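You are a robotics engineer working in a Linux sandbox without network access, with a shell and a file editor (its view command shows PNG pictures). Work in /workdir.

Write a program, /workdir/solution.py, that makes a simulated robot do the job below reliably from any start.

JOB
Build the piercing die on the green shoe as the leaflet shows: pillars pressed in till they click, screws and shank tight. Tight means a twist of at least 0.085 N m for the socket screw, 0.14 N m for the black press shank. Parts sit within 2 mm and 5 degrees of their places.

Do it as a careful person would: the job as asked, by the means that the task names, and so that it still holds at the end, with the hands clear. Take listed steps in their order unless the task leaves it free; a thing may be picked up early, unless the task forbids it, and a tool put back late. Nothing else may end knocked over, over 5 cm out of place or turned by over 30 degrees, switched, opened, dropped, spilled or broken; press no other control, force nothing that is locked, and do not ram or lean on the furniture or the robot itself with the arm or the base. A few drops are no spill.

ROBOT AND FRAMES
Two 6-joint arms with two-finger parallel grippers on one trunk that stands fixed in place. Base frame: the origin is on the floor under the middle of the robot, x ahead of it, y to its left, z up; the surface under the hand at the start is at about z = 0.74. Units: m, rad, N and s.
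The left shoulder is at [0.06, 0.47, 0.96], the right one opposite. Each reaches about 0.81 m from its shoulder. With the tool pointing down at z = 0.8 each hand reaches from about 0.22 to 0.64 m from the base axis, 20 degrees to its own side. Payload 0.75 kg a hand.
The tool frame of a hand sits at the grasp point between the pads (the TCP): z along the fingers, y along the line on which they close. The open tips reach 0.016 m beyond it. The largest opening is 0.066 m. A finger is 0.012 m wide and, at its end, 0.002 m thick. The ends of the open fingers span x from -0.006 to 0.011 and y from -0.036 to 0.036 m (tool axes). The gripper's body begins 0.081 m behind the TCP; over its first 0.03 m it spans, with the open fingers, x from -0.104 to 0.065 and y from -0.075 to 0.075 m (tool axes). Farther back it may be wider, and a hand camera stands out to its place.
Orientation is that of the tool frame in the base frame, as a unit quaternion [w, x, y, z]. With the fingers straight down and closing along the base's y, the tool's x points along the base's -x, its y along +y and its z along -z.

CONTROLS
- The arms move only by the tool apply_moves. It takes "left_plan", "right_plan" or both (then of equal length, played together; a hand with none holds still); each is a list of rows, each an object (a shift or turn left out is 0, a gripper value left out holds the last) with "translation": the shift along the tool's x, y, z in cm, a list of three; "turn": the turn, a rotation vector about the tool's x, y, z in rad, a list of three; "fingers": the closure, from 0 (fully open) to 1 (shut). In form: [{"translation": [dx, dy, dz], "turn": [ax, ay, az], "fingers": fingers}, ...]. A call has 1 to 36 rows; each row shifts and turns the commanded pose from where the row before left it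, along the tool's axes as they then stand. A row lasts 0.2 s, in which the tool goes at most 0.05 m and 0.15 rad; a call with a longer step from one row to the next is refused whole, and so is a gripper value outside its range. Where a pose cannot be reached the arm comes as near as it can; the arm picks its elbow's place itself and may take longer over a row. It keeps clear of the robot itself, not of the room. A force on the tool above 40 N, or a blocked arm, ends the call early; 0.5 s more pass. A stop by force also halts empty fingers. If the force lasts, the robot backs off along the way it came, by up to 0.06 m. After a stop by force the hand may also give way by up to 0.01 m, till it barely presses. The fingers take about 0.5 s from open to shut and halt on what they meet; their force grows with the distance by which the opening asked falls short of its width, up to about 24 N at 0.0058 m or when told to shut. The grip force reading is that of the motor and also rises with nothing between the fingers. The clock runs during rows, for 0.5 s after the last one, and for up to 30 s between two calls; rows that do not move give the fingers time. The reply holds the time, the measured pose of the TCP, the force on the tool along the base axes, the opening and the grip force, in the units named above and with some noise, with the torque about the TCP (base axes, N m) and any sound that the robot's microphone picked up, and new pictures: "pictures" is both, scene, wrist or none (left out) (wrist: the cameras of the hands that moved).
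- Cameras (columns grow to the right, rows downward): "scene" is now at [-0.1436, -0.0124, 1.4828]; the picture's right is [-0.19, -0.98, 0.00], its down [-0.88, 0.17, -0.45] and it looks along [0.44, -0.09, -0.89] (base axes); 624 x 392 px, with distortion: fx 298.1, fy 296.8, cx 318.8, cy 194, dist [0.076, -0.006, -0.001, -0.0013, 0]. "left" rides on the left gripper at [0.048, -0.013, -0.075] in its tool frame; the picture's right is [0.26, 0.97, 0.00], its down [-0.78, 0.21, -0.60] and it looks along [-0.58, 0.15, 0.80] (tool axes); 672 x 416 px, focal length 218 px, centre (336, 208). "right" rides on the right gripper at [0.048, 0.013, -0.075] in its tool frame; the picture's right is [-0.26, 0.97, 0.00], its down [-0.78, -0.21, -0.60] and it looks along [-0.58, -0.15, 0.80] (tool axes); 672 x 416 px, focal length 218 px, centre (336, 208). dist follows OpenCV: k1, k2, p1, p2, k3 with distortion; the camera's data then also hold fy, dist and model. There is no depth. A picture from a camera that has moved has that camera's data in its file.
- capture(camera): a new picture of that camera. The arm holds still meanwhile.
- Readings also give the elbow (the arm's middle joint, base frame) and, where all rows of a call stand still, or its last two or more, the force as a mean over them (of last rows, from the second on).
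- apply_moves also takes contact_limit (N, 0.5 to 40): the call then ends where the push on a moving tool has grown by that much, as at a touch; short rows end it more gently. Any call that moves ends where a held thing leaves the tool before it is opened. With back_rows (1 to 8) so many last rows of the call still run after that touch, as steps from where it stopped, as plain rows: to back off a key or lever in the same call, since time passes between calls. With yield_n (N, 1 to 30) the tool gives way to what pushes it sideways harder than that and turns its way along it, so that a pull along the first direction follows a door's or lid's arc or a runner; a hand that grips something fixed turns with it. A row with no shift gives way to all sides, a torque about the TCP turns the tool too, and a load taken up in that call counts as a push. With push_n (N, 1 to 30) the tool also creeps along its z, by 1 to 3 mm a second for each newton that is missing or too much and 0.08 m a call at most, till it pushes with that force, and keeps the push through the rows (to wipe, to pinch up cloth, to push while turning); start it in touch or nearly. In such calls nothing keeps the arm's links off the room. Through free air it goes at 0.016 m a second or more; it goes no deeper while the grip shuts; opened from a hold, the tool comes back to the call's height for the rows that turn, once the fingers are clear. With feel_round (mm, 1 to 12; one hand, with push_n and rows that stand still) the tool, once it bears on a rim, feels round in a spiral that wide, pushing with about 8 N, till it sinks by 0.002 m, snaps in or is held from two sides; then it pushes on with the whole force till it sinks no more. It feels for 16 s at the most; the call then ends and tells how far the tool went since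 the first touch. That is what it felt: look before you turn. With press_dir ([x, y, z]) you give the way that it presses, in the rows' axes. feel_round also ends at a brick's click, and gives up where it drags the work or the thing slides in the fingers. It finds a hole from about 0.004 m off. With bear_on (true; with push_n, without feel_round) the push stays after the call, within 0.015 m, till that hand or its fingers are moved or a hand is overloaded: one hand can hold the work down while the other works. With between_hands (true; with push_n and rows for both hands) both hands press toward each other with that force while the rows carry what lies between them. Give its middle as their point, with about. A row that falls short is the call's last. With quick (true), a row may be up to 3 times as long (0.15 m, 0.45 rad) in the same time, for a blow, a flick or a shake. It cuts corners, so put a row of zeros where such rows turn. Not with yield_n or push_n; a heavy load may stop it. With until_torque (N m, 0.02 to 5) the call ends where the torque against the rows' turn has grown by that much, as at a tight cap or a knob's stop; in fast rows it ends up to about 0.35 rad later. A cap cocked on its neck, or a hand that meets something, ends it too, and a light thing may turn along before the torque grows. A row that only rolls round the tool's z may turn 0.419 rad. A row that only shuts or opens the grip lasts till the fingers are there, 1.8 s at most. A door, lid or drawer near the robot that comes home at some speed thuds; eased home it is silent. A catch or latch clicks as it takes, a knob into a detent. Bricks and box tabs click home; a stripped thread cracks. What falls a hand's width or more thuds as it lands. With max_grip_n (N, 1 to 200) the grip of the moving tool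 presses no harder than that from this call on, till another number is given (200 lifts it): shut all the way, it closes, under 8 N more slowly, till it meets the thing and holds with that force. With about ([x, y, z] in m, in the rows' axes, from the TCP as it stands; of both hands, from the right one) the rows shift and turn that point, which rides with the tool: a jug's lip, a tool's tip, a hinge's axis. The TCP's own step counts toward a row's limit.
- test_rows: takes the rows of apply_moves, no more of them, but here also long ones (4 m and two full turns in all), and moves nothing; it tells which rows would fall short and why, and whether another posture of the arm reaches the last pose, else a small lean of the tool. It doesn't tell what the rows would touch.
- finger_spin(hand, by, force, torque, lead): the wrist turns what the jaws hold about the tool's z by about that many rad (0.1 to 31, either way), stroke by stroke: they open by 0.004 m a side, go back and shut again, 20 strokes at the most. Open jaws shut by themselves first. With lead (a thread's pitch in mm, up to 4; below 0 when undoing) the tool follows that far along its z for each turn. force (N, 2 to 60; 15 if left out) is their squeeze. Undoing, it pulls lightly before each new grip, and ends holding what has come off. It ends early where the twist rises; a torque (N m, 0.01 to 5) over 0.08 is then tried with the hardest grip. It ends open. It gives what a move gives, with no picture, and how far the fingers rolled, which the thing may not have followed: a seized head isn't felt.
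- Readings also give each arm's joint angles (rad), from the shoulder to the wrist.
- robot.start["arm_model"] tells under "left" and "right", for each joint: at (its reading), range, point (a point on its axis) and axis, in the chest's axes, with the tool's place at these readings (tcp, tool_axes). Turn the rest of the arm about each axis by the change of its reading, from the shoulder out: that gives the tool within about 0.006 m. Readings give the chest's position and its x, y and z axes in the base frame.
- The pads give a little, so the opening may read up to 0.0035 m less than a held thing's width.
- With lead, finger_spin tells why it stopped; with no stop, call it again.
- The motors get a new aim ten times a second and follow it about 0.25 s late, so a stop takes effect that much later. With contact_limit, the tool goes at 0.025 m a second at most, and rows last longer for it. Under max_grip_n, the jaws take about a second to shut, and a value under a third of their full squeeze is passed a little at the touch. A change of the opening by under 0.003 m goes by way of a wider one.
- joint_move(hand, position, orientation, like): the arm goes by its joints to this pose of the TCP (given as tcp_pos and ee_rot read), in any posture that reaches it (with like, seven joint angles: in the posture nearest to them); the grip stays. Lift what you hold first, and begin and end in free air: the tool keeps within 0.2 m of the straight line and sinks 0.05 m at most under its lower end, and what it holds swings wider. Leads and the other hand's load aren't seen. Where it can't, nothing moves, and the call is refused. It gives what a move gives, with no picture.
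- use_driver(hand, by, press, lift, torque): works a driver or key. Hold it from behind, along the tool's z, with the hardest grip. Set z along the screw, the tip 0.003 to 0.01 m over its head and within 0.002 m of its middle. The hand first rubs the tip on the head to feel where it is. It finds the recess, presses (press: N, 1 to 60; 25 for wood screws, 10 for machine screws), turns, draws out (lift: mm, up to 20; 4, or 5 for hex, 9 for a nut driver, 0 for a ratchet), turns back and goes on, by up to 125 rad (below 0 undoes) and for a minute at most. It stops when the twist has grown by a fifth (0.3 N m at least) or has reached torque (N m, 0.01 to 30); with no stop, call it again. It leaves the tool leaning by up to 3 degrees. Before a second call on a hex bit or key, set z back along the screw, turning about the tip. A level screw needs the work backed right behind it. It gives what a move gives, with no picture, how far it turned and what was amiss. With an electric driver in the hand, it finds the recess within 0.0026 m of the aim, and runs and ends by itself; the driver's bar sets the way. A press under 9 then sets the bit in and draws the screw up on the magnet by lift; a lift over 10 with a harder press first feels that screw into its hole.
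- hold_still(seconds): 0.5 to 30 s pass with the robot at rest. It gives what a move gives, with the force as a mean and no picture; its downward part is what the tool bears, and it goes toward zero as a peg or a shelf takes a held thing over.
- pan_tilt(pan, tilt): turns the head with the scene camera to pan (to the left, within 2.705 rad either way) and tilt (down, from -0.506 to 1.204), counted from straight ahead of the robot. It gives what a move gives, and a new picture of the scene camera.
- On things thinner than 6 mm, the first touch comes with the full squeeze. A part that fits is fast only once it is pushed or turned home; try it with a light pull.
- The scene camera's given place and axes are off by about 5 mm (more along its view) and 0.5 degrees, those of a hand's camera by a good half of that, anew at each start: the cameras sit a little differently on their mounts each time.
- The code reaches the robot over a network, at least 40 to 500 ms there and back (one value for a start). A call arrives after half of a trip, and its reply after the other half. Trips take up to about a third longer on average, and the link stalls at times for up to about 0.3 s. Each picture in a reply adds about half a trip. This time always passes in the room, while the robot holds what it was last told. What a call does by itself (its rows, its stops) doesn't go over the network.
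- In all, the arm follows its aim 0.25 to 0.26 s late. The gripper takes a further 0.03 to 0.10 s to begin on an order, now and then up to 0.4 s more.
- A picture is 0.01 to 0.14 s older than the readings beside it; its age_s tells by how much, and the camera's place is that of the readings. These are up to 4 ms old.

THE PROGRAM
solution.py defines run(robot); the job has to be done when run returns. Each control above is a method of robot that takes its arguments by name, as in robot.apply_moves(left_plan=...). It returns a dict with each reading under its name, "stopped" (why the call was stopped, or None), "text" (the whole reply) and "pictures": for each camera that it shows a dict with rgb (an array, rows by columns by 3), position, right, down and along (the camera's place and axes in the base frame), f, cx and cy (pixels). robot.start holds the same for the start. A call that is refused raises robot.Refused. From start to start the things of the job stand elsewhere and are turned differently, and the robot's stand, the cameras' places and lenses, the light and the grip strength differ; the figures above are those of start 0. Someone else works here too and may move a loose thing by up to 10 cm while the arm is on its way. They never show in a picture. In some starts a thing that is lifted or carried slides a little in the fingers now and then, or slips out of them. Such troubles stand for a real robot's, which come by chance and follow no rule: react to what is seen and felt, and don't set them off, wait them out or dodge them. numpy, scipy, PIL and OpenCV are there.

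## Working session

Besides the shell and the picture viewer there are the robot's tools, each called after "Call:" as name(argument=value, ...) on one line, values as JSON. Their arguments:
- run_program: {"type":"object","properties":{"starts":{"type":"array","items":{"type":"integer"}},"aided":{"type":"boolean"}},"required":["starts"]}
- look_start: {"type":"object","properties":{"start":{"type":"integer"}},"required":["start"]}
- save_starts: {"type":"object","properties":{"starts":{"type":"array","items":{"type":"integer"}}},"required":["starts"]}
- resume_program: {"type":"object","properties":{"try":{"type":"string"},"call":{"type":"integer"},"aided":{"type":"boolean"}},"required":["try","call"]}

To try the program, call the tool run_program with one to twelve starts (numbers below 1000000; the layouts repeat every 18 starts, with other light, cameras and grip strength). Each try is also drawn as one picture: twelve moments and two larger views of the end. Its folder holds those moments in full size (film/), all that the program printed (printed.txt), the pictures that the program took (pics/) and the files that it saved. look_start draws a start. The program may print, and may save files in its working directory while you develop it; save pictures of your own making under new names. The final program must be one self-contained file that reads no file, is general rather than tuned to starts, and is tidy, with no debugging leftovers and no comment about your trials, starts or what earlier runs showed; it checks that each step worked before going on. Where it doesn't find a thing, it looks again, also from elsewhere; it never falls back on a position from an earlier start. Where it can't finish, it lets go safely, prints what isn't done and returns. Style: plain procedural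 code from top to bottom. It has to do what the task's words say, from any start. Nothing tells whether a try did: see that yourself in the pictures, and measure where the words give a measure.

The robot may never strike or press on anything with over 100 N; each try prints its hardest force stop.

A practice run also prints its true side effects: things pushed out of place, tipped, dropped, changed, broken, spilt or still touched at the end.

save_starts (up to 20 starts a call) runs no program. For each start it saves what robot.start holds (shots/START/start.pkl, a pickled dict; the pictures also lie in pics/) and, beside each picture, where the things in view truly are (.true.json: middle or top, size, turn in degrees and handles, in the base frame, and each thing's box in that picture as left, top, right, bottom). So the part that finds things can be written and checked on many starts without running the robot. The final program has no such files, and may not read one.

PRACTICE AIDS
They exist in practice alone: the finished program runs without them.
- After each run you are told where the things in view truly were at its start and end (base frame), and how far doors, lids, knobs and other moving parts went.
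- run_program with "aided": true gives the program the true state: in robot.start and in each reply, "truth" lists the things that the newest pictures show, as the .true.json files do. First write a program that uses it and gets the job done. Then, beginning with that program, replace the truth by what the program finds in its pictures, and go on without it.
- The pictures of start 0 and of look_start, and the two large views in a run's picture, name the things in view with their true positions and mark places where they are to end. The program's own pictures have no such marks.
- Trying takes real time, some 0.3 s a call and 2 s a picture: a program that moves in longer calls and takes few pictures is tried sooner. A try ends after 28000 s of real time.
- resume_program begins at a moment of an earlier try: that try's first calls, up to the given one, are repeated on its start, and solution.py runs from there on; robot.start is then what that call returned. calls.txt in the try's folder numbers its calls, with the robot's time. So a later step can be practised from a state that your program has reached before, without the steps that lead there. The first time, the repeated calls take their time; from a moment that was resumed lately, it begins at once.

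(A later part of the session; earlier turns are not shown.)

```bash
cd /workdir && cat src/f_plan.py src/g_hands.py
```

```text
# ---------------------------------------------------------------- planning

BLOCKED = 100
SLENDER = ("screw", "punch")     # held by a thin head, they swivel between the pads under a small side force
# Height of the grip above the part's foot, its depth between the pads and the part's width there, in mm.
GRIPS = {"die plate": (6.7, 5, 56), "stripper": (6.7, 5, 56), "punch plate": (6.7, 5, 42), "blue plate": (6.7, 5, 42),
         "screw": (31, 5, 10), "pillar": (60, 12, 16), "spring": (36, 8, 26), "punch": (51.5, 5, 12.6), "shank": (38, 10, 25)}


def box_points(low, high, step):
    axes = [np.linspace(a, b, (b - a) // step + 2) for a, b in zip(low, high)]
    grid = np.stack(np.meshgrid(*axes), -1).reshape(-1, 3)
    return grid[((grid == low) | (grid == high)).any(1)] * MM


BODY = np.vstack([box_points((-17, -75, -104), (17, 75, -81), 10), box_points((32, -30, -102), (70, 30, -66), 10),
                  box_points((-106, -36, -150), (-50, 36, -98), 14), box_points((-35, -35, -235), (35, 35, -100), 24)])
WEDGE = np.array([(x, y, 16 - back) for back in range(0, 89, 6) for y in (0, min(2 + 0.42 * back, 26))
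                  for x in np.linspace(max(-5 - 0.33 * back, -27), min(8 + 0.27 * back, 27), 5)]) * MM
SLEEVE = np.array([(0, 0, -40), (30, 0, -20), (-30, 0, -20), (0, 30, -20), (0, -30, -20)]) * MM


def hand_points(hand, T, opening):
    """Points on the hand and the forearm, and the room that each of them should be given."""
    finger = WEDGE + [0, opening / 2, 0]
    points = np.vstack([BODY, finger, finger * [1, -1, 1]])
    forearm = SHOULDER[hand] + np.linspace(0.65, 1, 9)[:, None, None] * wrist_of(hand, T) + SLEEVE
    room = np.clip(0.002 + 0.2 * (0.016 - points[:, 2]), 0, 0.016)
    return np.vstack([carry(T, points), *forearm]), np.r_[room, np.full(45, 0.016)]


def body_points(thing):
    x, y, z = (thing["size"] / MM * [0.5, 0.5, 1]).round().astype(int)
    return box_points((-x, -y, 0), (x, y, z), 12)


def crowding(points, room, ignore=()):
    """A cost for how little of their room the table and the things on it leave these points."""
    gaps = [points[:, 2] - TABLE]
    low, high = points.min(0) - room.max(), points.max(0) + room.max()
    for name, thing in things.items():
        corners = carry(thing["T"], thing["hull"])
        if name not in ignore and (corners.min(0) < high).all() and (corners.max(0) > low).all():
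            near = points[:, 2] - room < corners[:, 2].max()
            gaps.append(room.copy())
            gaps[-1][near] = distance(thing, points[near])
    shares = np.clip((gaps / room).min(1), -1, 1)
    return (8 * (1 - shares) ** 2 + BLOCKED * (gaps < 0.35 * room - 0.0015).any(1)).sum()


def grasp_pose(point, yaw, lean, depth):
    """The tool's pose with a point in the middle of the pads, at a depth behind their tips."""
    return tool_pose(point, yaw, lean) @ pose((-0.0015, 0, depth - 0.016))


def grasps(name):
    """The tool's poses in a part's frame for holding it, each with a cost."""
    height, depth, width = np.array(GRIPS[kind_of(name)]) * MM
    for arm in arms.values():
        if arm["held"] == name:
            return [(inv(arm["grip"]), 0)]
    if "sections" not in things[name]:
        return [(grasp_pose((0, 0, height + 0.1 * MM * abs(lean)), 0, lean * DEG, depth), (lean / 20) ** 2)
                for lean in range(-15, 31, 5)]
    found = []
    for lean in np.arange(-140, 141, 5) * DEG:
        cost = min((lean / 0.7) ** 2, 3)
        found.append((grasp_pose((0, 0, height), 0, lean, depth), cost))
        if abs(lean) > 0.6:
            over_table = (width / 2 - 0.0013 - 0.0065 * abs(np.cos(lean))) / abs(np.sin(lean))
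            if over_table < depth:
                found.append((grasp_pose((0, 0, height), 0, lean, over_table), cost + 4))
    return found


def opening_for(name):
    return min(OPEN, (GRIPS[kind_of(name)][2] + 16) * MM)


def stand_off(name):
    """The tool's step back from a grasp that takes the fingers clear of the part."""
    return pose((0, 0, GRIPS[kind_of(name)][0] * MM - things[name]["size"][2] - 0.04))


def entry_at(name, T):
    """How far a part at T has to rise to come free of all holes and pins."""
    feet = carry(T, [(x, y, 0) for x, y, _ in things[name].get("holes", [(0, 0, 0)])])
    rises = np.arange(0.0005, 0.1, 0.0005)
    points = feet + rises[:, None, None] * [0, 0, 1]
    inside = [(distance(other, points) < 0).any(1) for key, other in things.items() if key not in (name, "handle", "leaflet")]
    return rises[np.any(inside, 0)].max(initial=0)


def stances(name, T, hands=HANDS):
    """For each hand and grasp, the least cost of taking a part from T or putting it there, and the spin that gives it."""
    back, rise, opening, found = stand_off(name), entry_at(name, T) + 0.02, opening_for(name), {}
    for hand in hands:
        spins = np.array([0, np.pi])
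        if "sections" in things[name] and abs(T[2, 2]) > 0.9:
            spins = np.sign(T[2, 2]) * (bearing(hand, T[:3, 3]) - heading(T)) + np.arange(48) * np.pi / 24
        spun = np.array([T @ about_z(spin) for spin in spins])
        for number, (grasp, cost) in enumerate(grasps(name)):
            tools = zip(spins, spun @ grasp)
            options = [(max(strain(hand, P) for P in (G, G @ back, raised(G, rise))), spin, G)
                       for spin, G in tools if G[2, 2] < -0.3 and strain(hand, G) < 12]
            best = BLOCKED
            for awkward, spin, G in sorted(options, key=lambda option: option[0]):
                total = awkward
                for P in (G, G @ back, raised(G, rise)):
                    if total < best:
                        total = max(total, awkward + crowding(*hand_points(hand, P, opening), [name]))
                if total < best:
                    best, found[hand, number] = total, (total + cost / 2, spin)
    return found


def transfer(name, here, there):
    """The cheapest way to carry a part between two places, from the stances at both."""
    ways = [dict(cost=here[key][0] + there[key][0], hand=key[0], number=key[1], spins=(here[key][1], there[key][1]))
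            for key in here if key in there]
    way = min(ways, key=lambda way: way["cost"], default=dict(cost=np.inf, number=0))
    return dict(way, name=name, grasp=grasps(name)[way["number"]][0])


def spare_spot(name, hand):
    """The freest place on the table within a hand's easy reach, away from the shoe's lane."""
    middle = things["shoe"]["T"][1, 3]
    spots = np.array([(x, middle + y, TABLE + 0.005) for x in np.arange(0.24, 0.6, 0.01) for y in np.arange(-0.46, 0.46, 0.01)])
    gaps = np.min([distance(thing, spots) for key, thing in things.items() if key != name], 0) - things[name]["size"][0] / 2
    reach = np.hypot(*(spots - SHOULDER[hand])[:, :2].T)
    merit = np.minimum(gaps, 0.07) - 0.3 * np.maximum(abs(reach - 0.38) - 0.08, 0) - 0.02 * abs(reach - 0.38)
    merit -= 0.5 * np.maximum(0.22 - abs(spots[:, 1] - middle), 0)
    return next(spots[index, :2] for index in np.argsort(-merit) if on_table(spots[index], 0.05))


def detour(name, here, goal=None):
    """The cheapest way to set a part down on a spare spot, counting the way on from there to its goal."""
    thing, best = things[name], dict(cost=np.inf)
    spots = {hand: spare_spot(name, hand) for hand in {key[0] for key in here}}
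    for hand, spot in spots.items():
        if "sections" in thing:
            rests = [(lying(thing, spot, yaw), 5) for yaw in np.arange(12) * np.pi / 6]
            rests[:0] = [] if kind_of(name) == "punch" else [(pose((*spot, TABLE)), 0)]
        else:
            rests = [(about_z(yaw, (*spot, TABLE)), 0) for yaw in np.arange(4) * np.pi / 4]
        for T, cost in rests:
            if cost < best["cost"]:
                there = stances(name, T, [hand])
                way = transfer(name, here, there)
                way["cost"] += cost + (0 if goal is None else transfer(name, there, goal)["cost"])
                best = min(best, dict(way, target=T), key=lambda way: way["cost"])
    return best


def route(hand, T):
    """Joint readings up from here and across to a pose above T, by the lowest way that is clear; and that pose."""
    start, arm, best = tool_now(hand), arms[hand], (np.inf,)
    share = np.linspace(0, 1, 17)[:, None]
    for extra in (0, 0.02, 0.04, 0.06, 0.08, 0.11, 0.14, 0.18):
        height = max(start[2, 3], T[2, 3]) + extra
        A, B = raised(start, height - start[2, 3]), raised(T, height - T[2, 3])
        for bend in (0, 0.5):
            across = (1 - share) * inverse(hand, A) + share * inverse(hand, B)
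            across = np.clip(across + bend * np.sin(np.pi * share) * [0, -0.5, 1, 0, -0.5, 0], JOINT_LOW, JOINT_HIGH)
            cost = 8 * extra + bend
            for q in across:
                if cost < best[0]:
                    tool = forward(hand, q + arm["offset"])[0]
                    points = hand_points(hand, tool, arm["opening"])[0]
                    if arm["held"]:
                        points = np.vstack([points, carry(tool @ arm["grip"], body_points(things[arm["held"]]))])
                    cost += crowding(points, np.full(len(points), 0.028), [arm["held"]]) / 2
            if cost < best[0]:
                best = cost, A, across, B
    _, A, across, B = best
    return straight(hand, start, A) + paced(across), B


# ---------------------------------------------------------------- fine moves and looks

PARK = {hand: tool_pose((0.25, 0.48 * SIDE[hand], 1.03), 0, 0) for hand in HANDS}
# Where the left hand looks from (x, y, z, yaw, lean); the right one mirrors it.
OUTLOOKS = [(0.27, 0.30, 1.00, 0, 0), (0.35, 0.27, 0.93, -90, 0), (0.40, 0.28, 0.98, 0, 5), (0.50, 0.28, 0.99, 0, 20),
            (0.48, 0.10, 0.98, -10, 25), (0.45, 0.10, 0.93, -70, 35), (0.38, 0.02, 0.93, -90, 10), (0.38, 0.08, 0.97, 0, 12),
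            (0.33, 0.15, 0.93, 20, 30), (0.36, 0.15, 0.93, 80, 0), (0.29, 0.06, 0.97, 0, 0), (0.36, 0.12, 0.93, -50, -15)]


def view_in(reply, hand):
    picture = reply["pictures"][hand]
    return dict(hand=hand, q=arms[hand]["q"].copy(), opening=arms[hand]["opening"], rgb=picture["rgb"], f=picture["f"],
                centre=np.array([picture["cx"], picture["cy"]]) - 0.5, table=np.log([150, 145, 115.0]))


def stay(hand, rows=1, **options):
    return follow({hand: [arms[hand]["q"]] * rows}, touching=True, **options)


def look(hand):
    return view_in(stay(hand, pictures="wrist"), hand)


def settle(hand, T, tolerance):
    """Take out what the joints' friction has left of the way to T. Returns the distance that remains."""
    for _ in range(3):
        error = twist(inv(tool_now(hand)) @ T)
        if np.linalg.norm(error[:3]) < tolerance and np.linalg.norm(error[3:]) < 0.012 or np.linalg.norm(error[:3]) > 0.02:
            break
        follow({hand: [inverse(hand, T)]}, relax=True)
    return np.linalg.norm((tool_now(hand) - T)[:3, 3])


def travel(hand, T, fingers=None):
    """Go to T over everything that stands between; the fingers take their opening before the way down."""
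    for _ in range(3):
        path, above = route(hand, T)
        if not follow({hand: path})["cut"] and not follow({hand: straight(hand, above, T)}, True, fingers=fingers)["cut"]:
            return
        reset_command(hand, raised(tool_now(hand), 0.01))
    raise Trouble(f"the way of the {hand} arm is blocked")


def park(but=None):
    for hand in HANDS:
        if hand != but and np.linalg.norm((tool_now(hand) - PARK[hand])[:3, 3]) > 0.05:
            travel(hand, PARK[hand])


def survey(again):
    """Pictures of the whole table from both hands. Each time again they are taken from other places."""
    dx, dy, dz = [(0, 0, 0), (-0.03, 0.04, 0.01), (0, -0.04, 0.03)][again % 3]
    views = []
    for hand in HANDS:
        park()
        for x, y, z, yaw, lean in OUTLOOKS:
            T = tool_pose((x + dx, (y + dy) * SIDE[hand], z + dz), yaw * DEG * SIDE[hand], lean * DEG)
            path = paced([arms[hand]["q"], inverse(hand, T)])
            views.append(view_in(follow({hand: path}, True, fingers=OPEN, pictures="wrist"), hand))
    park()
    return views


def refit(view, thing, spread):
    """Take a thing's pose from a close view, if that shows it."""
    result = fit(view, thing, spread)
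    if result["score"] > 0.48:
        thing["T"] = result["T"]
    return result["score"] > 0.48


def refit_die(view, shift=1.5, yaw=0.6):
    """Take the die's pose from a close view; a wider search has to fit better to be believed."""
    for widen, enough, count in ((1, 0.48, 0), (4, 0.62, 100)):
        result = fit(view, die(), spread_of(shift * widen, 0.5, 0.15, yaw * widen))
        if result["score"] > enough and result["count"] > count:
            move_die(result["T"])
            return True
    return False


def find_die(hand, shift=1.5, yaw=0.6):
    """Look where the die is; returns the view."""
    view = look(hand)
    refit_die(view, shift, yaw)
    return view


def refit_held(view):
    """Measure how the part sits in the fingers; it can slide along the pads and swivel between them.

    Returns whether it sits much as it did."""
    arm, tool = arms[view["hand"]], tool_now(view["hand"])
    thing = things[arm["held"]]
    best = dict(T=thing["T"], score=0.7 if kind_of(arm["held"]) == "screw" else 0.4)
    trials = [(0.7, 1, 0), (2.5, 4, 0), (7, 14, 0)] + [(5, 10, angle) for angle in (-25, 25, -50, 50, -75, 75)]
    seen = 0
    for slide, swivel, angle in trials:
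        if best["score"] > 0.8 or angle and seen > 0.62:
            break
        G = inv(about_y(angle * DEG) @ arm["grip"])
        lever = np.block([[G[:3, :3], np.cross(G[:3, 3], G[:3, :3].T).T], [np.zeros((3, 3)), G[:3, :3]]])
        spread = np.diag(np.r_[np.r_[slide, 1, slide] * MM, np.r_[1, swivel, 1] * DEG] ** 2)
        result = fit(view, thing, lever @ spread @ lever.T, tool @ inv(G))
        best = result if result["score"] > max(best["score"] + 0.08, 0.62 * bool(angle)) else best
        seen = max(seen, result["score"] * (not angle))
    change = twist(inv(thing["T"]) @ best["T"])
    thing["T"], arm["grip"] = best["T"], inv(tool) @ best["T"]
    return np.linalg.norm(change[:3]) < 0.008 and np.linalg.norm(change[3:]) < 6 * DEG


def wrist_step(hand, point, shift, yaw=0.0):
    """Joint readings that shift a point of the tool sideways and turn it about the vertical, by the wrist alone."""
    T, J = forward(hand, arms[hand]["q"] + arms[hand]["offset"])
    slide = J[:3, 3:] + np.cross(J[3:, 3:].T, point - T[:3, 3]).T
    A = np.vstack([slide[:2], 0.06 * J[5, 3:]])
    step = np.linalg.solve(A.T @ A + 0.008 ** 2 * np.eye(3), A.T @ np.r_[shift[:2], 0.06 * yaw])
    return arms[hand]["q"] + np.r_[0, 0, 0, step]


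def elbow_step(hand, point, shift):
    """Joint readings that shift a point of the tool a little, without the shoulder and its wide friction band."""
    T, J = forward(hand, arms[hand]["q"] + arms[hand]["offset"])
    slide = J[:3, 2:5] + np.cross(J[3:, 2:5].T, point - T[:3, 3]).T
    step = np.linalg.solve(slide.T @ slide + 0.008 ** 2 * np.eye(3), slide.T @ shift)
    return arms[hand]["q"] + np.r_[0, 0, step, 0]


def wrapped(angle):
    return (angle + np.pi) % (2 * np.pi) - np.pi


def sunk(hand, q, depth):
    """Joint readings lower by depth through the shoulder alone, which presses without twisting the hand."""
    return q + [0, depth / np.hypot(*(tool_now(hand)[:2, 3] - SHOULDER[hand][:2])), 0, 0, 0, 0]


def off_aim(hand, aim):
    """Where the foot of the held part is, and the shift and turn that it lacks to its aim."""
    thing = things[arms[hand]["held"]]
    yaw = 0.0 if "sections" in thing else wrapped(heading(aim) - heading(thing["T"]))
    return thing["T"][:3, 3], aim[:2, 3] - thing["T"][:2, 3], yaw


def trim(hand, aim, tries=2):
    for _ in range(tries):
        foot, shift, yaw = off_aim(hand, aim)
        if np.hypot(*shift) + 0.06 * abs(yaw) < 0.7 * MM:
            break
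        follow({hand: [wrist_step(hand, foot, shift, yaw)]}, touching=True)


def stir(hand, aim, reach, press, turns=3):
    """Rub the held part round its aim in a growing spiral while bearing on it lightly.

    A slender part is rubbed only along the line on which the fingers close, where it cannot swivel."""
    foot, shift, yaw = off_aim(hand, aim)
    name, across = arms[hand]["held"], tool_now(hand)[:2, 1]
    sway = 0.0 if "sections" in things[name] else min(reach / 0.2, 0.7 * DEG)
    start, path = random.uniform(0, 2 * np.pi), []
    for k in range(1, 6 * turns + 1):
        share, angle = k / (6 * turns), start + k * np.pi / 3
        circle = reach * share * np.array([np.cos(angle), np.sin(angle)])
        if kind_of(name) in SLENDER:
            circle = across * (across @ circle)
        path.append(sunk(hand, wrist_step(hand, foot, shift + circle, yaw + sway * np.sqrt(share) * np.sin(1.4 * k)), press))
    path += [sunk(hand, wrist_step(hand, foot, shift, yaw), press)] * 2
    return follow({hand: path}, touching=True, rub=1.0)


def dip(hand, depth, **options):
    return follow({hand: [sunk(hand, arms[hand]["q"], depth * share) for share in (0.3, 0.65, 1)]}, touching=True, **options)
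```

```bash
cd /workdir && cat src/h_carry.py
```

```text
# ---------------------------------------------------------------- carrying a part

def holds(hand, name):
    return abs(arms[hand]["opening"] - (GRIPS[kind_of(name)][2] - 1) * MM) < 0.003


def withdraw(hand, opening, step):
    """Open the fingers and step back."""
    stay(hand, relax=True)
    arms[hand]["held"] = None
    move(hand, tool_now(hand) @ step, 0.4, touching=True, fingers=opening)
    reset_command(hand, tool_now(hand))


def draw_out(hand, S):
    """Lift the held part clear of its place S; where it binds, stir it loose."""
    name = arms[hand]["held"]
    clear, line = S[2, 3] + entry_at(name, S) + 0.01, tool_now(hand)
    for _ in range(9):
        before = things[name]["T"][2, 3]
        if before > clear:
            return
        step = min(clear + 0.008 - before, 0.025)
        move(hand, raised(line, tool_now(hand)[2, 3] + step - line[2, 3]), 0.35, touching=True)
        if things[name]["T"][2, 3] < before + 0.3 * step:
            stir(hand, things[name]["T"], 0.001, -0.005, 1)
    withdraw(hand, opening_for(name), stand_off(name))
    raise Missing(name + " does not come free")


def pick_up(way):
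    name, hand, thing = way["name"], way["hand"], things[way["name"]]
    park(but=hand)
    thing["T"] = thing["T"] @ about_z(way["spins"][0])
    travel(hand, thing["T"] @ way["grasp"] @ stand_off(name), opening_for(name))
    if not refit(look(hand), thing, spread_of(3, 0.7, 0.3, 2, thing["T"])):
        raise Missing(name + " is no longer where it was")
    G = thing["T"] @ way["grasp"]
    settle(hand, G @ stand_off(name), 3 * MM)
    move(hand, G, 0.4, relax=True)
    if settle(hand, G, 1 * MM) < 4 * MM:
        stay(hand, fingers=0)
    if not holds(hand, name):
        withdraw(hand, opening_for(name), stand_off(name))
        raise Missing(name + " did not come between the fingers")
    arms[hand].update(held=name, grip=inv(tool_now(hand)) @ thing["T"])
    draw_out(hand, thing["T"])
    refit_held(look(hand))


def feed(hand, S, entry):
    """Lower the held part to S, stirring it wherever it catches. Returns how high above S it stays."""
    name, grip = arms[hand]["held"], arms[hand]["grip"]
    thing, slender = things[name], kind_of(name) in SLENDER

    def height():
        return thing["T"][2, 3] - S[2, 3]

    move(hand, raised(S, entry + 0.004) @ inv(grip), 0.3)
    gap, out = max(height() - entry, 0), S[:2, 3] - SHOULDER[hand][:2]
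    swing = out * gap * (SHOULDER[hand][2] - thing["T"][2, 3]) / (out @ out)
    trim(hand, pose((*swing, 0)) @ S)
    dip(hand, max(height() - entry, 0) + 0.003)
    if 0 < entry < 0.006:       # too shallow to tell by the height whether the part is in
        for reach in (0.002, 0.0035):
            stir(hand, S, reach, 0.0025)
    caught, stirs, line = height() > entry - 0.002, 0, None
    while height() > 0.0012 and stirs < (2 if slender or line is None else 4) + (not caught):
        if caught:
            stirs += 1
            reach = 0.001 + stirs * (0.0005 if slender else 0.001)
            press = 0.0025 + 0.0015 * stirs * (line is not None)
            stir(hand, thing["T"] if height() < entry - 0.003 else S, reach, press, 1 + stirs + (not slender))
        before = height()
        if before < -0.001:
            break
        if before < entry - 0.005:
            line = tool_now(hand) if line is None else line
            step = min(before + 0.002, 0.008 if slender else 0.012)
            move(hand, raised(line, tool_now(hand)[2, 3] - step - line[2, 3]), 0.25, touching=True)
        else:
            step = min(before + 0.002, 0.004)
            dip(hand, step)
        caught = before - height() < 0.4 * min(step, before)
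        stirs *= before - height() < 0.005
    return height()


def press_home(hand):
    """Press the held pillar until it clicks. If it seems to sink far, it is only giving way in the fingers."""
    thing = things[arms[hand]["held"]]
    lowest = thing["T"][2, 3] - 0.006
    for depth in (0.008, 0.012, 0.016, 0.02, 0.02):
        if thing.get("clicked") or thing["T"][2, 3] < lowest:
            break
        dip(hand, depth)
        if depth > 0.015 and not thing.get("clicked"):
            stir(hand, thing["T"], 0.002, 0.012, 2)
    return thing.get("clicked", False)


def hover_over(hand, S):
    """Hold the part above its place S, wherever it now sits in the fingers. Returns a view from there."""
    name = arms[hand]["held"]
    for _ in range(3):
        hover = raised(S, entry_at(name, S) + 0.02) @ inv(arms[hand]["grip"])
        if strain(hand, hover) + crowding(*hand_points(hand, hover, arms[hand]["opening"]), [name]) > BLOCKED:
            break
        travel(hand, hover)
        view = look(hand)
        if refit_held(view):
            return view
    raise Trouble(name + " has turned too far in the fingers")


def set_down(hand, target, seated):
    """Put the held part at a target, given on the die or on the table, let go and see where it is."""
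    name = arms[hand]["held"]
    thing = things[name]

    def place():
        return on_die(target) if seated else target

    for aside in np.array([0, 1.3, -1.3, 0, 2.6, -2.6]) * MM * ("sections" in thing):
        view = hover_over(hand, place())
        if seated:
            refit_die(view)
        aim = pose(aside * np.cross(tool_now(hand)[:3, 1], (0, 0, 1))) @ place()
        height = feed(hand, aim, entry_at(name, place()))
        if -0.004 < height < 0.003 and (kind_of(name) != "pillar" or not seated or press_home(hand)):
            break
        draw_out(hand, place())
    else:
        raise Trouble(name + " does not go in")
    withdraw(hand, opening_for(name), stand_off(name))
    thing["T"], view = place(), look(hand)
    if seated:
        refit_die(view)
        thing["T"] = place()
    if not refit(view, thing, spread_of(0.7 if seated else 2, 4 if seated else 0.7, 1, 1, thing["T"])):
        raise Missing(name + " is not seen where it was put")


def put_aside():
    """Set down what a hand still holds: on its old place in the rack or on its rest, else on a spare spot."""
    for hand, arm in arms.items():
        if arm["held"]:
            name, here, home = arm["held"], {(hand, 0): (0, 0)}, things[arm["held"]].get("home")
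            way = dict(transfer(name, here, {} if home is None else stances(name, home, [hand])), target=home)
            if way["cost"] > 14:
                way = min(way, detour(name, here), key=lambda way: way["cost"])
            if way["cost"] == np.inf:
                raise Trouble("there is no place for " + name)
            set_down(hand, way["target"] @ about_z(way["spins"][1]), False)


def look_for(name, places, again):
    """Find a part anew: at the places where it may have stayed, else anywhere on the table."""
    views, thing = survey(again), things.pop(name)
    move_die(locate(views, die(), things["shoe"]["T"], spread_of(3, 0.5, 0.2, 1.5))[0])
    twins = [other for other in things.values() if (other["size"][:2] == thing["size"][:2]).all()]
    try:
        found = [locate(views, thing, T, spread_of(3, 3, 2, 3, T), 5) for T in places]
        found = [(T, score) for T, score in found
                 if score > 0.62 and all(distance(twin, centre_of(dict(thing, T=T))) > 0.003 for twin in twins)]
        if not found:
            find(views, [name])
        thing["T"] = max(found, key=lambda entry: entry[1])[0] if found else things[name]["T"]
    finally:
        things[name] = thing


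def off_seat(name, seat):
    """How far a part is above its seat on the die; infinite where it is not over that seat."""
    error = inv(on_die(seat)) @ things[name]["T"]
    askew = 0 if "sections" in things[name] else abs(error[1, 0])
    if np.hypot(*error[:2, 3]) > 0.0035 or error[2, 2] < np.cos(3.5 * DEG) or askew > 0.04 or error[2, 3] < -0.004:
        return np.inf
    return error[2, 3] if kind_of(name) != "pillar" or things[name].get("clicked") else np.inf


def best_way(name, target):
    """The way to carry a part to a target on the die: directly where that suits a hand, else by a spare spot."""
    here = stances(name, things[name]["T"])
    goal = None if target is None else stances(name, on_die(target))
    way = dict(transfer(name, here, goal or {}), target=target, seated=True)
    if way["cost"] > 14:
        other = detour(name, here, goal)
        if other["cost"] + 6 < way["cost"]:
            way = dict(other, seated=False)
    if way["cost"] == np.inf:
        raise Missing("no hand can get at " + name)
    return way


def bring(name, seat=None, early=0.0, finish=None):
    """Bring a part to its seat on the die, letting go of it early above that, and finish it there.

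    With no seat, bring it to a spare spot."""
    places, lost = [things[name]["T"]], 0
    for _ in range(9):
        try:
            if lost:
                look_for(name, places, lost - 1)
                lost = 0
            put_aside()
            if seat is not None and off_seat(name, seat) < 0.003 + early * bool(finish):
                return finish(name, seat, early) if finish else None
            way = best_way(name, None if seat is None else raised(seat, early))
            target = way["target"] @ about_z(way["spins"][1])
            places = [things[name]["T"], on_die(target) if way["seated"] else target]
            pick_up(way)
            set_down(way["hand"], target, way["seated"])
            if seat is None:
                return None
        except Trouble as trouble:
            print(trouble)
            lost += bool(lost) or isinstance(trouble, Missing)
    raise Trouble(name + " could not be put in its place")
```

```bash
cd /workdir && cat src/i_job.py; cat harness.py; cat stub.py
```

```text
# ---------------------------------------------------------------- screwing

# Pitch and depth of the grip on the head (mm), and the twist to be read at the wrist (N m), friction included.
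THREADS = {"screw": (1.0, 4, 0.21), "shank": (1.5, 12, 0.26)}
STROKE = 2.6


def roll(hand, angle, **options):
    """Turn the last joint alone, to an angle counted the way that tightens."""
    q, end = arms[hand]["q"], -SIDE[hand] * angle
    angles = np.linspace(q[5], end, int(abs(end - q[5]) / 0.4) + 2)[1:]
    return follow({hand: [np.r_[q[:5], a] for a in angles]}, touching=True, **options)


def rolled(hand):
    return -SIDE[hand] * arms[hand]["q"][5]


def centre_on(hand, point, slack):
    """Bring the middle between the fingertips to a point, or up to slack below it."""
    for _ in range(4):
        tips = carry(tool_now(hand), (0, 0, 0.016))
        shift = point - tips
        shift[2] -= np.clip(shift[2], 0, slack)
        if shift[2] < -0.0025:
            dip(hand, -shift[2] - 0.0015)
        elif np.hypot(*shift[:2]) > 0.0009 or abs(shift[2]) > 0.0005:
            follow({hand: [elbow_step(hand, tips, shift)]}, touching=True)
        else:
            break


def tighten(hand, name, head, tight):
    """Turn on in small steps until the twist is reached, or until the head stands fast and its corners part the pads.

    The pads' middle is kept over the head, which would otherwise work its way out of them."""
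    stay(hand, fingers=0)
    twists, narrowest = [0.0], arms[hand]["opening"]
    while holds(hand, name) and rolled(hand) < STROKE:
        pads, along = carry(tool_now(hand), (0.002, 0, 0.016)), tool_now(hand)[:3, 0]
        q = wrist_step(hand, pads, along * (along @ (head - pads))) - [0, 0, 0, 0, 0, 0.22 * SIDE[hand]]
        twists.append(follow({hand: [q]}, touching=True)[hand + "_wrist_torque"][2])
        narrowest = min(narrowest, arms[hand]["opening"])
        if min(twists[-2:]) >= tight or arms[hand]["opening"] > narrowest + 0.3 * MM and max(twists[-3:]) > 0.15:
            return True
    return False


def screw_down(name, seat, length):
    """Turn a part that stands in its thread down by the thread's length, and tighten it."""
    thing, (pitch, depth, tight) = things[name], THREADS[kind_of(name)]
    opening, lead = (GRIPS[kind_of(name)][2] + 8) * MM, pitch * MM / (2 * np.pi)

    def tips(height):
        return carry(on_die(seat), (0, 0, thing["size"][2] - depth * MM + max(height, 0)))

    def upright(hand, height):
        return tool_pose(tips(height + 0.016), bearing(hand, tips(0)) + STROKE, 0)

    hand = min(HANDS, key=lambda hand: np.linalg.norm(wrist_of(hand, upright(hand, 0))))
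    to_go, done = length / lead, False
    park(but=hand)
    for attempt in range(4):
        travel(hand, upright(hand, max(to_go * lead, 0) + depth * MM + 0.02), opening)
        find_die(hand)
        move(hand, upright(hand, max(to_go * lead, 0) + 0.002), 0.3)
        while not done and to_go > -25:
            centre_on(hand, tips(to_go * lead), max(to_go * lead - 0.001, 0))
            start = rolled(hand)
            if to_go > 3.5 and not attempt:
                roll(hand, min(STROKE, start + to_go - 2), fingers=0)
            else:
                done = tighten(hand, name, tips(0), tight)
            if done or not holds(hand, name):
                break
            to_go -= rolled(hand) - start
            roll(hand, -STROKE, fingers=opening)
        withdraw(hand, opening, stand_off(name))
        if done or to_go <= -25:
            break
    if not done:
        raise Missing(name + " does not get tight")


# ---------------------------------------------------------------- sliding the die

WORK_X = 0.345      # with the shoe this near, a hand can stand upright over each of its threads
SHARES = np.linspace(0, 1, 7)


def loose_parts():
    return [name for names in SMALL_PARTS for name in names if "seat" not in things[name]]


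def lane(start, end):
    """Points that the shoe passes through between two shifts."""
    body = carry(things["shoe"]["T"], body_points(things["shoe"]))
    return np.vstack([body + shift for shift in np.linspace(start, end, 11)])


def work_shift():
    """The shift that brings the shoe into good reach of both arms, with a free way there and straight back."""
    x, y = things["shoe"]["T"][:2, 3]

    def cost(shift):
        points = np.vstack([lane(0, shift), lane(shift, shift * (0.1, 1, 0))]) + [0, 0, 0.016]
        tight = crowding(points, np.full(len(points), 0.015), loose_parts() + ["shoe", "dowel 1", "dowel 2"])
        return tight + 30 * max(abs(y + shift[1]) - 0.04, 0) + 10 * abs(shift[1])

    return min((np.array([WORK_X - x, aside, 0]) for aside in np.linspace(-0.025, 0.025, 11)), key=cost)


def handhold(hand, point, depth, opening, shift):
    """The tool's pose on the die at a point of it that suits a hand best along the die's way and keeps it to its side."""
    touched = loose_parts() + ["shoe", "dowel 1", "dowel 2"]
    moving = touched + [name for name, thing in things.items() if "seat" in thing]
    S = things["shoe"]["T"]

    def cost(T):
        aside = (SIDE[hand] * (carry(T, BODY) - S[:3, 3])[:, 1]).min()
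        poses = [pose(share * shift) @ T for share in SHARES]
        return (max(strain(hand, P) + crowding(*hand_points(hand, P, opening), moving) for P in poses)
                + crowding(*hand_points(hand, T, opening), touched) + 8 * (1 + T[2, 2]) + 2000 * max(0.022 - aside, 0))

    return inv(S) @ min((grasp_pose(carry(S, np.array(point) * MM), -SIDE[hand] * yaw * DEG, lean * DEG, depth)
                         for yaw in range(30, 91, 10) for lean in range(20, 61, 5)), key=cost)


def slide_die(handholds, shift, gap):
    """Move both hands by a shift, the die following them after a gap; then see where it has got to.

    The die's drag and the joints' friction may add up to a stop on force; a few of these are ridden out."""
    starts, length = {hand: on_die(T) for hand, T in handholds.items()}, np.linalg.norm(shift)
    done, stops = 0.0, 0
    while done < 1 and stops < 6 and (gap or min(arm["opening"] for arm in arms.values()) > 0.003):
        shares = np.unique(np.minimum(done + np.arange(1, 16) * 0.003 / length, 1))
        lifts = np.clip(0.4 * (shares * length - gap), 0, 0.5 * gap)     # a pushing finger would bear down on the die
        paths = {hand: [inverse(hand, raised(pose(share * shift) @ T, lift)) for share, lift in zip(shares, lifts)]
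                 for hand, T in starts.items()}
        done = shares[-1]
        if follow(paths, touching=True)["cut"]:
            done = min((tool_now(hand) - T)[:3, 3] @ shift for hand, T in starts.items()) / length ** 2
            stops += 1
    moved = np.mean([(tool_now(hand) - T)[:3, 3] for hand, T in starts.items()], 0)
    move_die(pose(moved * max(1 - gap / np.linalg.norm(moved), 0)) @ things["shoe"]["T"])
    for hand in HANDS:
        withdraw(hand, 0 if gap else 0.026, pose((0, 0, -0.06)))
    views = [view_in(stay(hand, fingers=OPEN, pictures="wrist"), hand) for hand in HANDS]
    if not all([refit_die(view, 4, 2) for view in views]):
        move_die(locate(survey(0), die(), things["shoe"]["T"], spread_of(15, 0.5, 0.2, 6))[0])


def dowel_holds(shift):
    return {hand: handhold(hand, (x, y, 36), 0.005, 0.026, shift) for hand, (x, y) in zip(HANDS, DOWELS)}


def in_the_way(shift):
    """The loose parts that the shoe or the hands would come near while drawing it."""
    hands = np.vstack([hand_points(hand, pose(share * shift) @ on_die(T), 0.026)[0]
                       for hand, T in dowel_holds(shift).items() for share in SHARES])
    start, passed, found = lane(0, 0 * shift), lane(0, shift), []
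    for name in loose_parts():
        gap = distance(things[name], passed).min()
        if gap < 0.015 or gap < min(0.03, distance(things[name], start).min() - 0.003) or distance(things[name], hands).min() < 0.012:
            found.append(name)
    return sorted(found, key=lambda name: -things[name]["size"][2])


def take_dowel(hand, T):
    travel(hand, on_die(T) @ pose((0, 0, -0.045)), 0.026)
    find_die(hand, 2.5, 1)
    move(hand, on_die(T), 0.4, relax=True)
    if settle(hand, on_die(T), 1.5 * MM) < 5 * MM:
        stay(hand, fingers=0)
    return 0.003 < arms[hand]["opening"] < 0.008


def draw_near():
    """Clear the shoe's lane and draw the shoe toward the robot by its two dowels."""
    shift = work_shift()
    goal = things["shoe"]["T"][:3, 3] + shift
    for _ in range(9):
        blocking = in_the_way(shift)
        if blocking:
            bring(blocking[0])
            continue
        handholds = dowel_holds(shift)
        if all([take_dowel(hand, T) for hand, T in handholds.items()]):
            slide_die(handholds, shift, 0)
        else:
            for hand in HANDS:
                withdraw(hand, 0.026, pose((0, 0, -0.06)))
        shift = goal - things["shoe"]["T"][:3, 3]
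        if np.linalg.norm(shift) < 0.015:
            return
    raise Trouble("the shoe could not be drawn near")


def push_back(home):
    """Push the die straight back to where the shoe stood, with the shut fingers against its near face."""
    for _ in range(4):
        park()
        length = (home - things["shoe"]["T"])[0, 3]
        if length < 0.025:
            break
        shift = np.array([length + 0.003, 0, 0])
        handholds = {hand: handhold(hand, (-80 * SIDE[hand], -62, 12), 0, 0, shift) for hand in HANDS}
        for hand, T in handholds.items():
            travel(hand, on_die(T) @ pose((0, 0, -0.03)), 0)
            move(hand, on_die(T), 0.4, relax=True)
            settle(hand, on_die(T), 2 * MM)
        slide_die(handholds, shift, 0.01)
    if np.linalg.norm((home - things["shoe"]["T"])[:3, 3]) > 0.045:
        raise Trouble("the die does not go back to its place")


# ---------------------------------------------------------------- the job

# The leaflet's steps: the kind of part, its seat on the shoe, and how far above that the fingers let go of it (mm).
STEPS = ([("die plate", (0, 0, 22), 0), ("stripper", (0, 0, 33), 0)]
         + [("screw", (x, y, 15), 6) for x, y in SCREW_HOLES]
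         + [("pillar", (x, y, 5.5), 0) for x, y in PILLAR_HOLES[::-1]]
         + [("spring", (x, y, 26), 0) for x, y in PILLAR_HOLES]
         + [("punch plate", (0, 0, 72), 0)]
         + [("punch", (x, y, 38), 1.5) for x, y in PUNCH_HOLES[::-1]]
         + [("blue plate", (0, 0, 92), 0), ("shank", (0, 0, 92.5), 5)])


def start_up(robot):
    link["robot"] = robot
    things.clear()
    add_thing("base", pose((-0.006, 0, TABLE)))
    for hand in HANDS:
        arms[hand] = dict(offset=np.zeros(6), mount=CAMERA[hand], held=None)
    for hand in sorted(HANDS, key=lambda hand: -SIDE[hand] * robot.start[hand + "_tcp_pos"][1]):
        reset_command(hand, PARK[hand])


def map_everything():
    stages = [map_shoe, map_table, map_plates, map_rack, map_block, map_small_parts]
    for again in range(4):
        views = survey(again)
        try:
            while stages:
                stages[0](views)
                stages.pop(0)
            return
        except Trouble as trouble:
            print(trouble)
    raise Trouble("not everything was found")


def do_step(kind, seat, early):
    """Put the handiest part of a kind on its seat, and screw it down if it has a thread."""
    seat, early = seat_at(*seat), early * MM
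    names = [name for name, thing in things.items() if kind_of(name) == kind and "seat" not in thing]
    if len(names) > 1:
        goal = stances(names[0], on_die(raised(seat, early)))
        names.sort(key=lambda name: transfer(name, stances(name, things[name]["T"]), goal)["cost"])
    bring(names[0], seat, early, screw_down if kind in THREADS else None)
    join_die(names[0], seat)


def let_go():
    """Set down whatever is still held: in a good place or, failing that, right below."""
    try:
        put_aside()
    except Trouble:
        for hand, arm in arms.items():
            if arm["held"]:
                foot = things[arm["held"]]["T"][2, 3]
                move(hand, raised(tool_now(hand), TABLE - foot), 0.3, touching=True, contact_limit=15)
                withdraw(hand, opening_for(arm["held"]), stand_off(arm["held"]))


def run(robot):
    steps, home = list(STEPS), None
    try:
        start_up(robot)
        map_everything()
        home = things["shoe"]["T"]
        draw_near()
        while steps:
            do_step(*steps[0])
            steps.pop(0)
    except (Trouble, robot.Refused) as trouble:
        print(f"Stopped: {trouble}. Not done: {', '.join(step[0] for step in steps)}.")
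    for ending in (let_go, lambda: home is None or push_back(home), park):
        try:
            ending()
        except (Trouble, robot.Refused) as trouble:
            print(f"Not done: {trouble}.")
    if not steps:
        print("The die is built.")
"""development harness: logs, states for resuming, comparison with the truth"""
import sys,pickle,time,os,json,traceback,functools
import core as C
from core import *
np.set_printoptions(precision=1,suppress=True,linewidth=220)
S=dict(n=0,t=0,depth=0,truth=None,last=None)
TRUE={'shoe':'shoe','die plate':'die plate','stripper':'stripper','punch plate':'punch plate','blue plate':'pressure plate','screw':'screw','pillar':'pillar','spring':'spring','punch':'piercing punch','shank':'shank'}
def P(*a): print('%4d %4.0f'%(S['n'],S['t']),' '*S['depth'],*a)
class Wrap:
    def __init__(s,r): s.r=r; s.start=r.start; s.Refused=r.Refused; s.log=open('calls.pkl','wb')
    def __getattr__(s,k):
        f=getattr(s.r,k)
        def g(**kw):
            try: r=f(**kw)
            except s.Refused as e: P('REFUSED',k,e); raise
            S['n']+=1; S['t']=r['time_s']; S['last']=r
            if r.get('pictures') and 'truth' in r: S['truth']=r['truth']
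            pickle.dump((S['n'],k,kw,{a:b for a,b in r.items() if a not in('pictures','text')}),s.log); s.log.flush()
            extra=[l for l in r['text'].split('\n') if 'out of reach' not in l and not l.startswith(('left','right','time_s','chest','head pan','stops so far','stopped in','truth')) and l.strip() and 'picture' not in l[:12]]
            extra+=[l for l in r['text'].split('\n') if 'out of reach' in l]
            if r['time_s']-S.get('t_step',r['time_s'])>S.get('cap',420) or r['time_s']>2900: raise SystemExit('step too long')
            if extra or r.get('stopped'): P('#',k,str(r.get('stopped'))[:110],str(extra)[:160])
            return r
        return g
def six(d): return np.r_[d[:3]*1e3,d[3:]/DEG]
def short(a):
    if isinstance(a,np.ndarray) and a.shape==(4,4): return str(np.round(a[:3,3]*1e3,1))
    if isinstance(a,dict) and 'grasp' in a:
        if a['cost']==np.inf: return 'NONE'
        return '%s %s c%.1f lean %.0f%s'%(a['name'],a['hand'],a['cost'],np.arctan2(a['grasp'][0,2],-a['grasp'][2,2])/DEG,'' if a.get('seated') else ' spare')
    if isinstance(a,(dict,list)): return ''
    if isinstance(a,(float,np.floating)): return '%.1f'%(a*1e3)
    return str(a)[:40]
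def true_of(name):
    k=TRUE.get(kind_of(name)); c=centre_of(things[name])
    L=[x for x in (S['truth'] or []) if k and k in x['name']]
    if not L: return ''
    x=min(L,key=lambda x:np.linalg.norm(np.array(x['centre'])-c))
    return 'true-belief %s z%s tilt %s yaw %s'%((np.array(x['centre'])-c)*1e3,x.get('foot_top_z'),x.get('tilt_deg',x.get('tilt')),x.get('turn_deg',x.get('yaw')))
def trace(name,post=None,pre=True):
    f=getattr(C,name)
    @functools.wraps(f)
    def g(*a,**k):
        if pre: P(name,*[short(x) for x in a]); S['depth']+=1
        try: r=f(*a,**k)
        finally: S['depth']-=bool(pre)
        if post:
            o=post(r,*a,**k)
            if o: P(' =',name,o)
        return r
    setattr(C,name,g)
def name_of(thing): return next((n for n,t in things.items() if t is thing),'die')
def foot(hand):
    n=arms[hand]['held']; T=things[n]['T'] if n else tool_now(hand)@pose((0,0,.016))
    L=inv(things['shoe']['T'])@T; r=S['last']
    return '%s tilt %.1f F%s tz%.2f o%.1f'%(L[:3,3]*1e3,np.arccos(abs(T[2,2]))/DEG,np.round(r[hand+'_ft_force']),r[hand+'_wrist_torque'][2],r[hand+'_opening']*1e3)
def save(tag,**more):
    pickle.dump((arms,things,table_top,S['n'],more),open(f'state_{S["n"]}.pkl','wb')); P('== STATE',tag); S['t_step']=S['t'] or 1e9
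def install():
    of=C.refit
    def refit(view,thing,spread):
        T0=thing['T']; r=fit(view,thing,spread); n=name_of(thing)
        ok=of(view,thing,spread) if False else r['score']>0.48
        if ok: thing['T']=r['T']
        d=twist(inv(T0)@r['T']); d[:3]=(r['T']-T0)[:3,3]
        P('fit',n,'s%.2f n%d'%(r['score'],r['count']),six(d),true_of(n if n!='die' else 'shoe'))
        return ok
    C.refit=refit
    oh=C.refit_held
    def refit_held(view):
        n=arms[view['hand']]['held']; T0=things[n]['T']; sc=[]; f=C.fit
        def ff(*a): r=f(*a); sc.append('%.2f'%r['score']); return r
        C.fit=ff; r=oh(view); C.fit=f; d=twist(inv(T0)@things[n]['T']); d[:3]=(things[n]['T']-T0)[:3,3]
        P('held',n,*sc,six(d),true_of(n)); return r
    C.refit_held=refit_held
    ord_=C.refit_die
    def refit_die(view,*a):
        T0=things['shoe']['T']; sc=[]; f=C.fit
        def ff(*a): r=f(*a); sc.append('s%.2f n%d'%(r['score'],r['count'])); return r
        C.fit=ff; r=ord_(view,*a); C.fit=f; d=twist(inv(T0)@things['shoe']['T']); d[:3]=(things['shoe']['T']-T0)[:3,3]
        P('fit die',*sc,six(d)[[0,1,5]],true_of('shoe')[:30]); return r
    C.refit_die=refit_die
    ot=C.tighten
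    def tighten(hand,*a):
        f=C.follow
        def ff(*b,**k): r=f(*b,**k); P('roll %.2f '%rolled(hand)+foot(hand)); return r
        C.follow=ff
        try: return ot(hand,*a)
        finally: C.follow=f
    C.tighten=tighten
    olf=C.look_for
    def look_for(name,places,again):
        pickle.dump((name,places,arms,things,table_top,S['n']),open(f'lost_{S["n"]}.pkl','wb')); S['t_step']=S['t']
        if again>1: raise SystemExit('lost for good')
        olf(name,places,again); P('found',name,np.round(centre_of(things[name])*1e3),'tilt %.0f'%(np.arccos(things[name]['T'][2,2])/DEG),true_of(name))
    C.look_for=look_for
    oho=C.hover_over
    def hover_over(hand,T):
        name=arms[hand]['held']
        if S.get('drop_from',99)<=S.get('k',-1) and name not in S.setdefault('dropped',[]):
            S['dropped'].append(name); hover=raised(T,entry_at(name,T)+.02)@inv(arms[hand]['grip']); path=route(hand,hover)[0]
            share=np.random.default_rng(S['n']).uniform(.25,1); P('DROP',name,'%.2f'%share)
            follow({hand:path[:max(1,int(share*len(path)))]}); stay(hand,fingers=min(OPEN,arms[hand]['opening']+.012)); stay(hand,fingers=0)
        return oho(hand,T)
    C.hover_over=hover_over
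    ov=C.view_in
    def view_in(reply,hand):
        v=ov(reply,hand); pickle.dump((dict(v,rgb=cv2.imencode('.png',v['rgb'])[1]),arms,things),open(f'views/{S["n"]}.pkl','wb')); return v
    C.view_in=view_in; os.makedirs('views',exist_ok=True)
    for n in 'pick_up set_down draw_out look_for survey slide_die push_back draw_near bring let_go'.split(): trace(n)
    trace('feed',lambda r,*a:'%.1f'%(r*1e3)); trace('press_home',lambda r,*a:str(r)); trace('screw_down'); trace('tighten',lambda r,*a:str(r))
    trace('settle',lambda r,*a:'%.1f'%(r*1e3) if r>.0015 else '',False)
    trace('off_seat',lambda r,*a:'%.1f'%(r*1e3) if r<1 else '',False)
    for n in ('stir','dip','trim','centre_on'): trace(n,lambda r,hand,*a,**k:' '.join(short(x) for x in a if isinstance(x,float))+' '+foot(hand),False)
    oroll=C.roll
    def roll(hand,angle,**k):
        if S.get('spy') and k.get('fingers'): k['pictures']='wrist'
        r=oroll(hand,angle,**k)
        P('roll %.2f '%rolled(hand)+foot(hand),[(x['foot_top_z'][0],x['yaw']) for x in r.get('truth',[]) if 'shank' in x['name']] if 'pictures' in k else ''); return r
    C.roll=roll
    trace('move',lambda r,hand,*a,**k:foot(hand) if k.get('touching') and arms[hand]['held'] else '',False)
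    trace('holds',lambda r,hand,n:'' if r else 'NO %.1f'%(arms[hand]['opening']*1e3),False)
    od=C.do_step
    def do_step(*step):
        k=[i for i,s in enumerate(STEPS) if s[:2]==step[:2]][0]; save(f'step {k} {step[0]}',step=k,home=S['home']); S['spy']=False; S['k']=k; od(*step)
    C.do_step=do_step
    on=C.draw_near
    def draw_near():
        S['home']=things['shoe']['T']; save('mapped',step=-1,home=S['home'])
        for n in things: P(n,np.round(centre_of(things[n])*1e3),'' if things[n]['T'][2,2]>.9 else 'NOT UPRIGHT') if kind_of(n) in('screw','spring','shank','shoe','rack','block','leaflet') else 0
        on()
    C.draw_near=draw_near
    ol=C.let_go
    def let_go(): save('end',step=len(STEPS),home=S.get('home')); ol()
    C.let_go=let_go
def layout(robot):
    def same(k):
        j=json.load(open(f'/workdir/shots/{k}/pics/000_scene.true.json')); L=j if isinstance(j,list) else j['things']
        return sum(np.linalg.norm(np.subtract(x['centre'],y['centre']))<.004 for x in L for y in robot.start['truth'])
    return max(range(18),key=same)
def go(robot,resume=None,until=None,ending=True,drops={}):
    sys.stdout=open('out.txt','w',buffering=1); install(); w=Wrap(robot)
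    if drops: S['drop_from']=drops.get(layout(robot),99); P('layout',layout(robot),'drops from',S['drop_from'])
    try:
        if resume:
            a,t,tt,n,more=pickle.load(open('/workdir/runs/%s/state_%d.pkl'%resume,'rb')); S['n']=n; S['home']=more['home']
            for k in t: t[k].update(KINDS[kind_of(k)])
            for k in t:
                for kind,seat,_ in STEPS:
                    if 'seat' in t[k] and kind==kind_of(k) and np.allclose(t[k]['seat'][:2,3],np.array(seat[:2])*MM): t[k]['seat']=seat_at(*seat)
            link['robot']=w; arms.update(a); things.update(t); table_top.update(tt)
            try:
                if more['step']<0: C.draw_near()
                for step in STEPS[max(more['step'],0):until]: C.do_step(*step)
            except Trouble as e: P('TROUBLE',e)
            if until is not None and until<len(STEPS): save('until',step=until,home=S['home'])
            elif ending: C.let_go(); C.push_back(S['home']); C.park()
        else: C.run(w)
    except BaseException: traceback.print_exc(file=sys.stdout)
    P('END cpu %.0f'%time.process_time())
import sys; sys.path.insert(0,'/workdir')
import harness
def run(robot): harness.go(robot)
```

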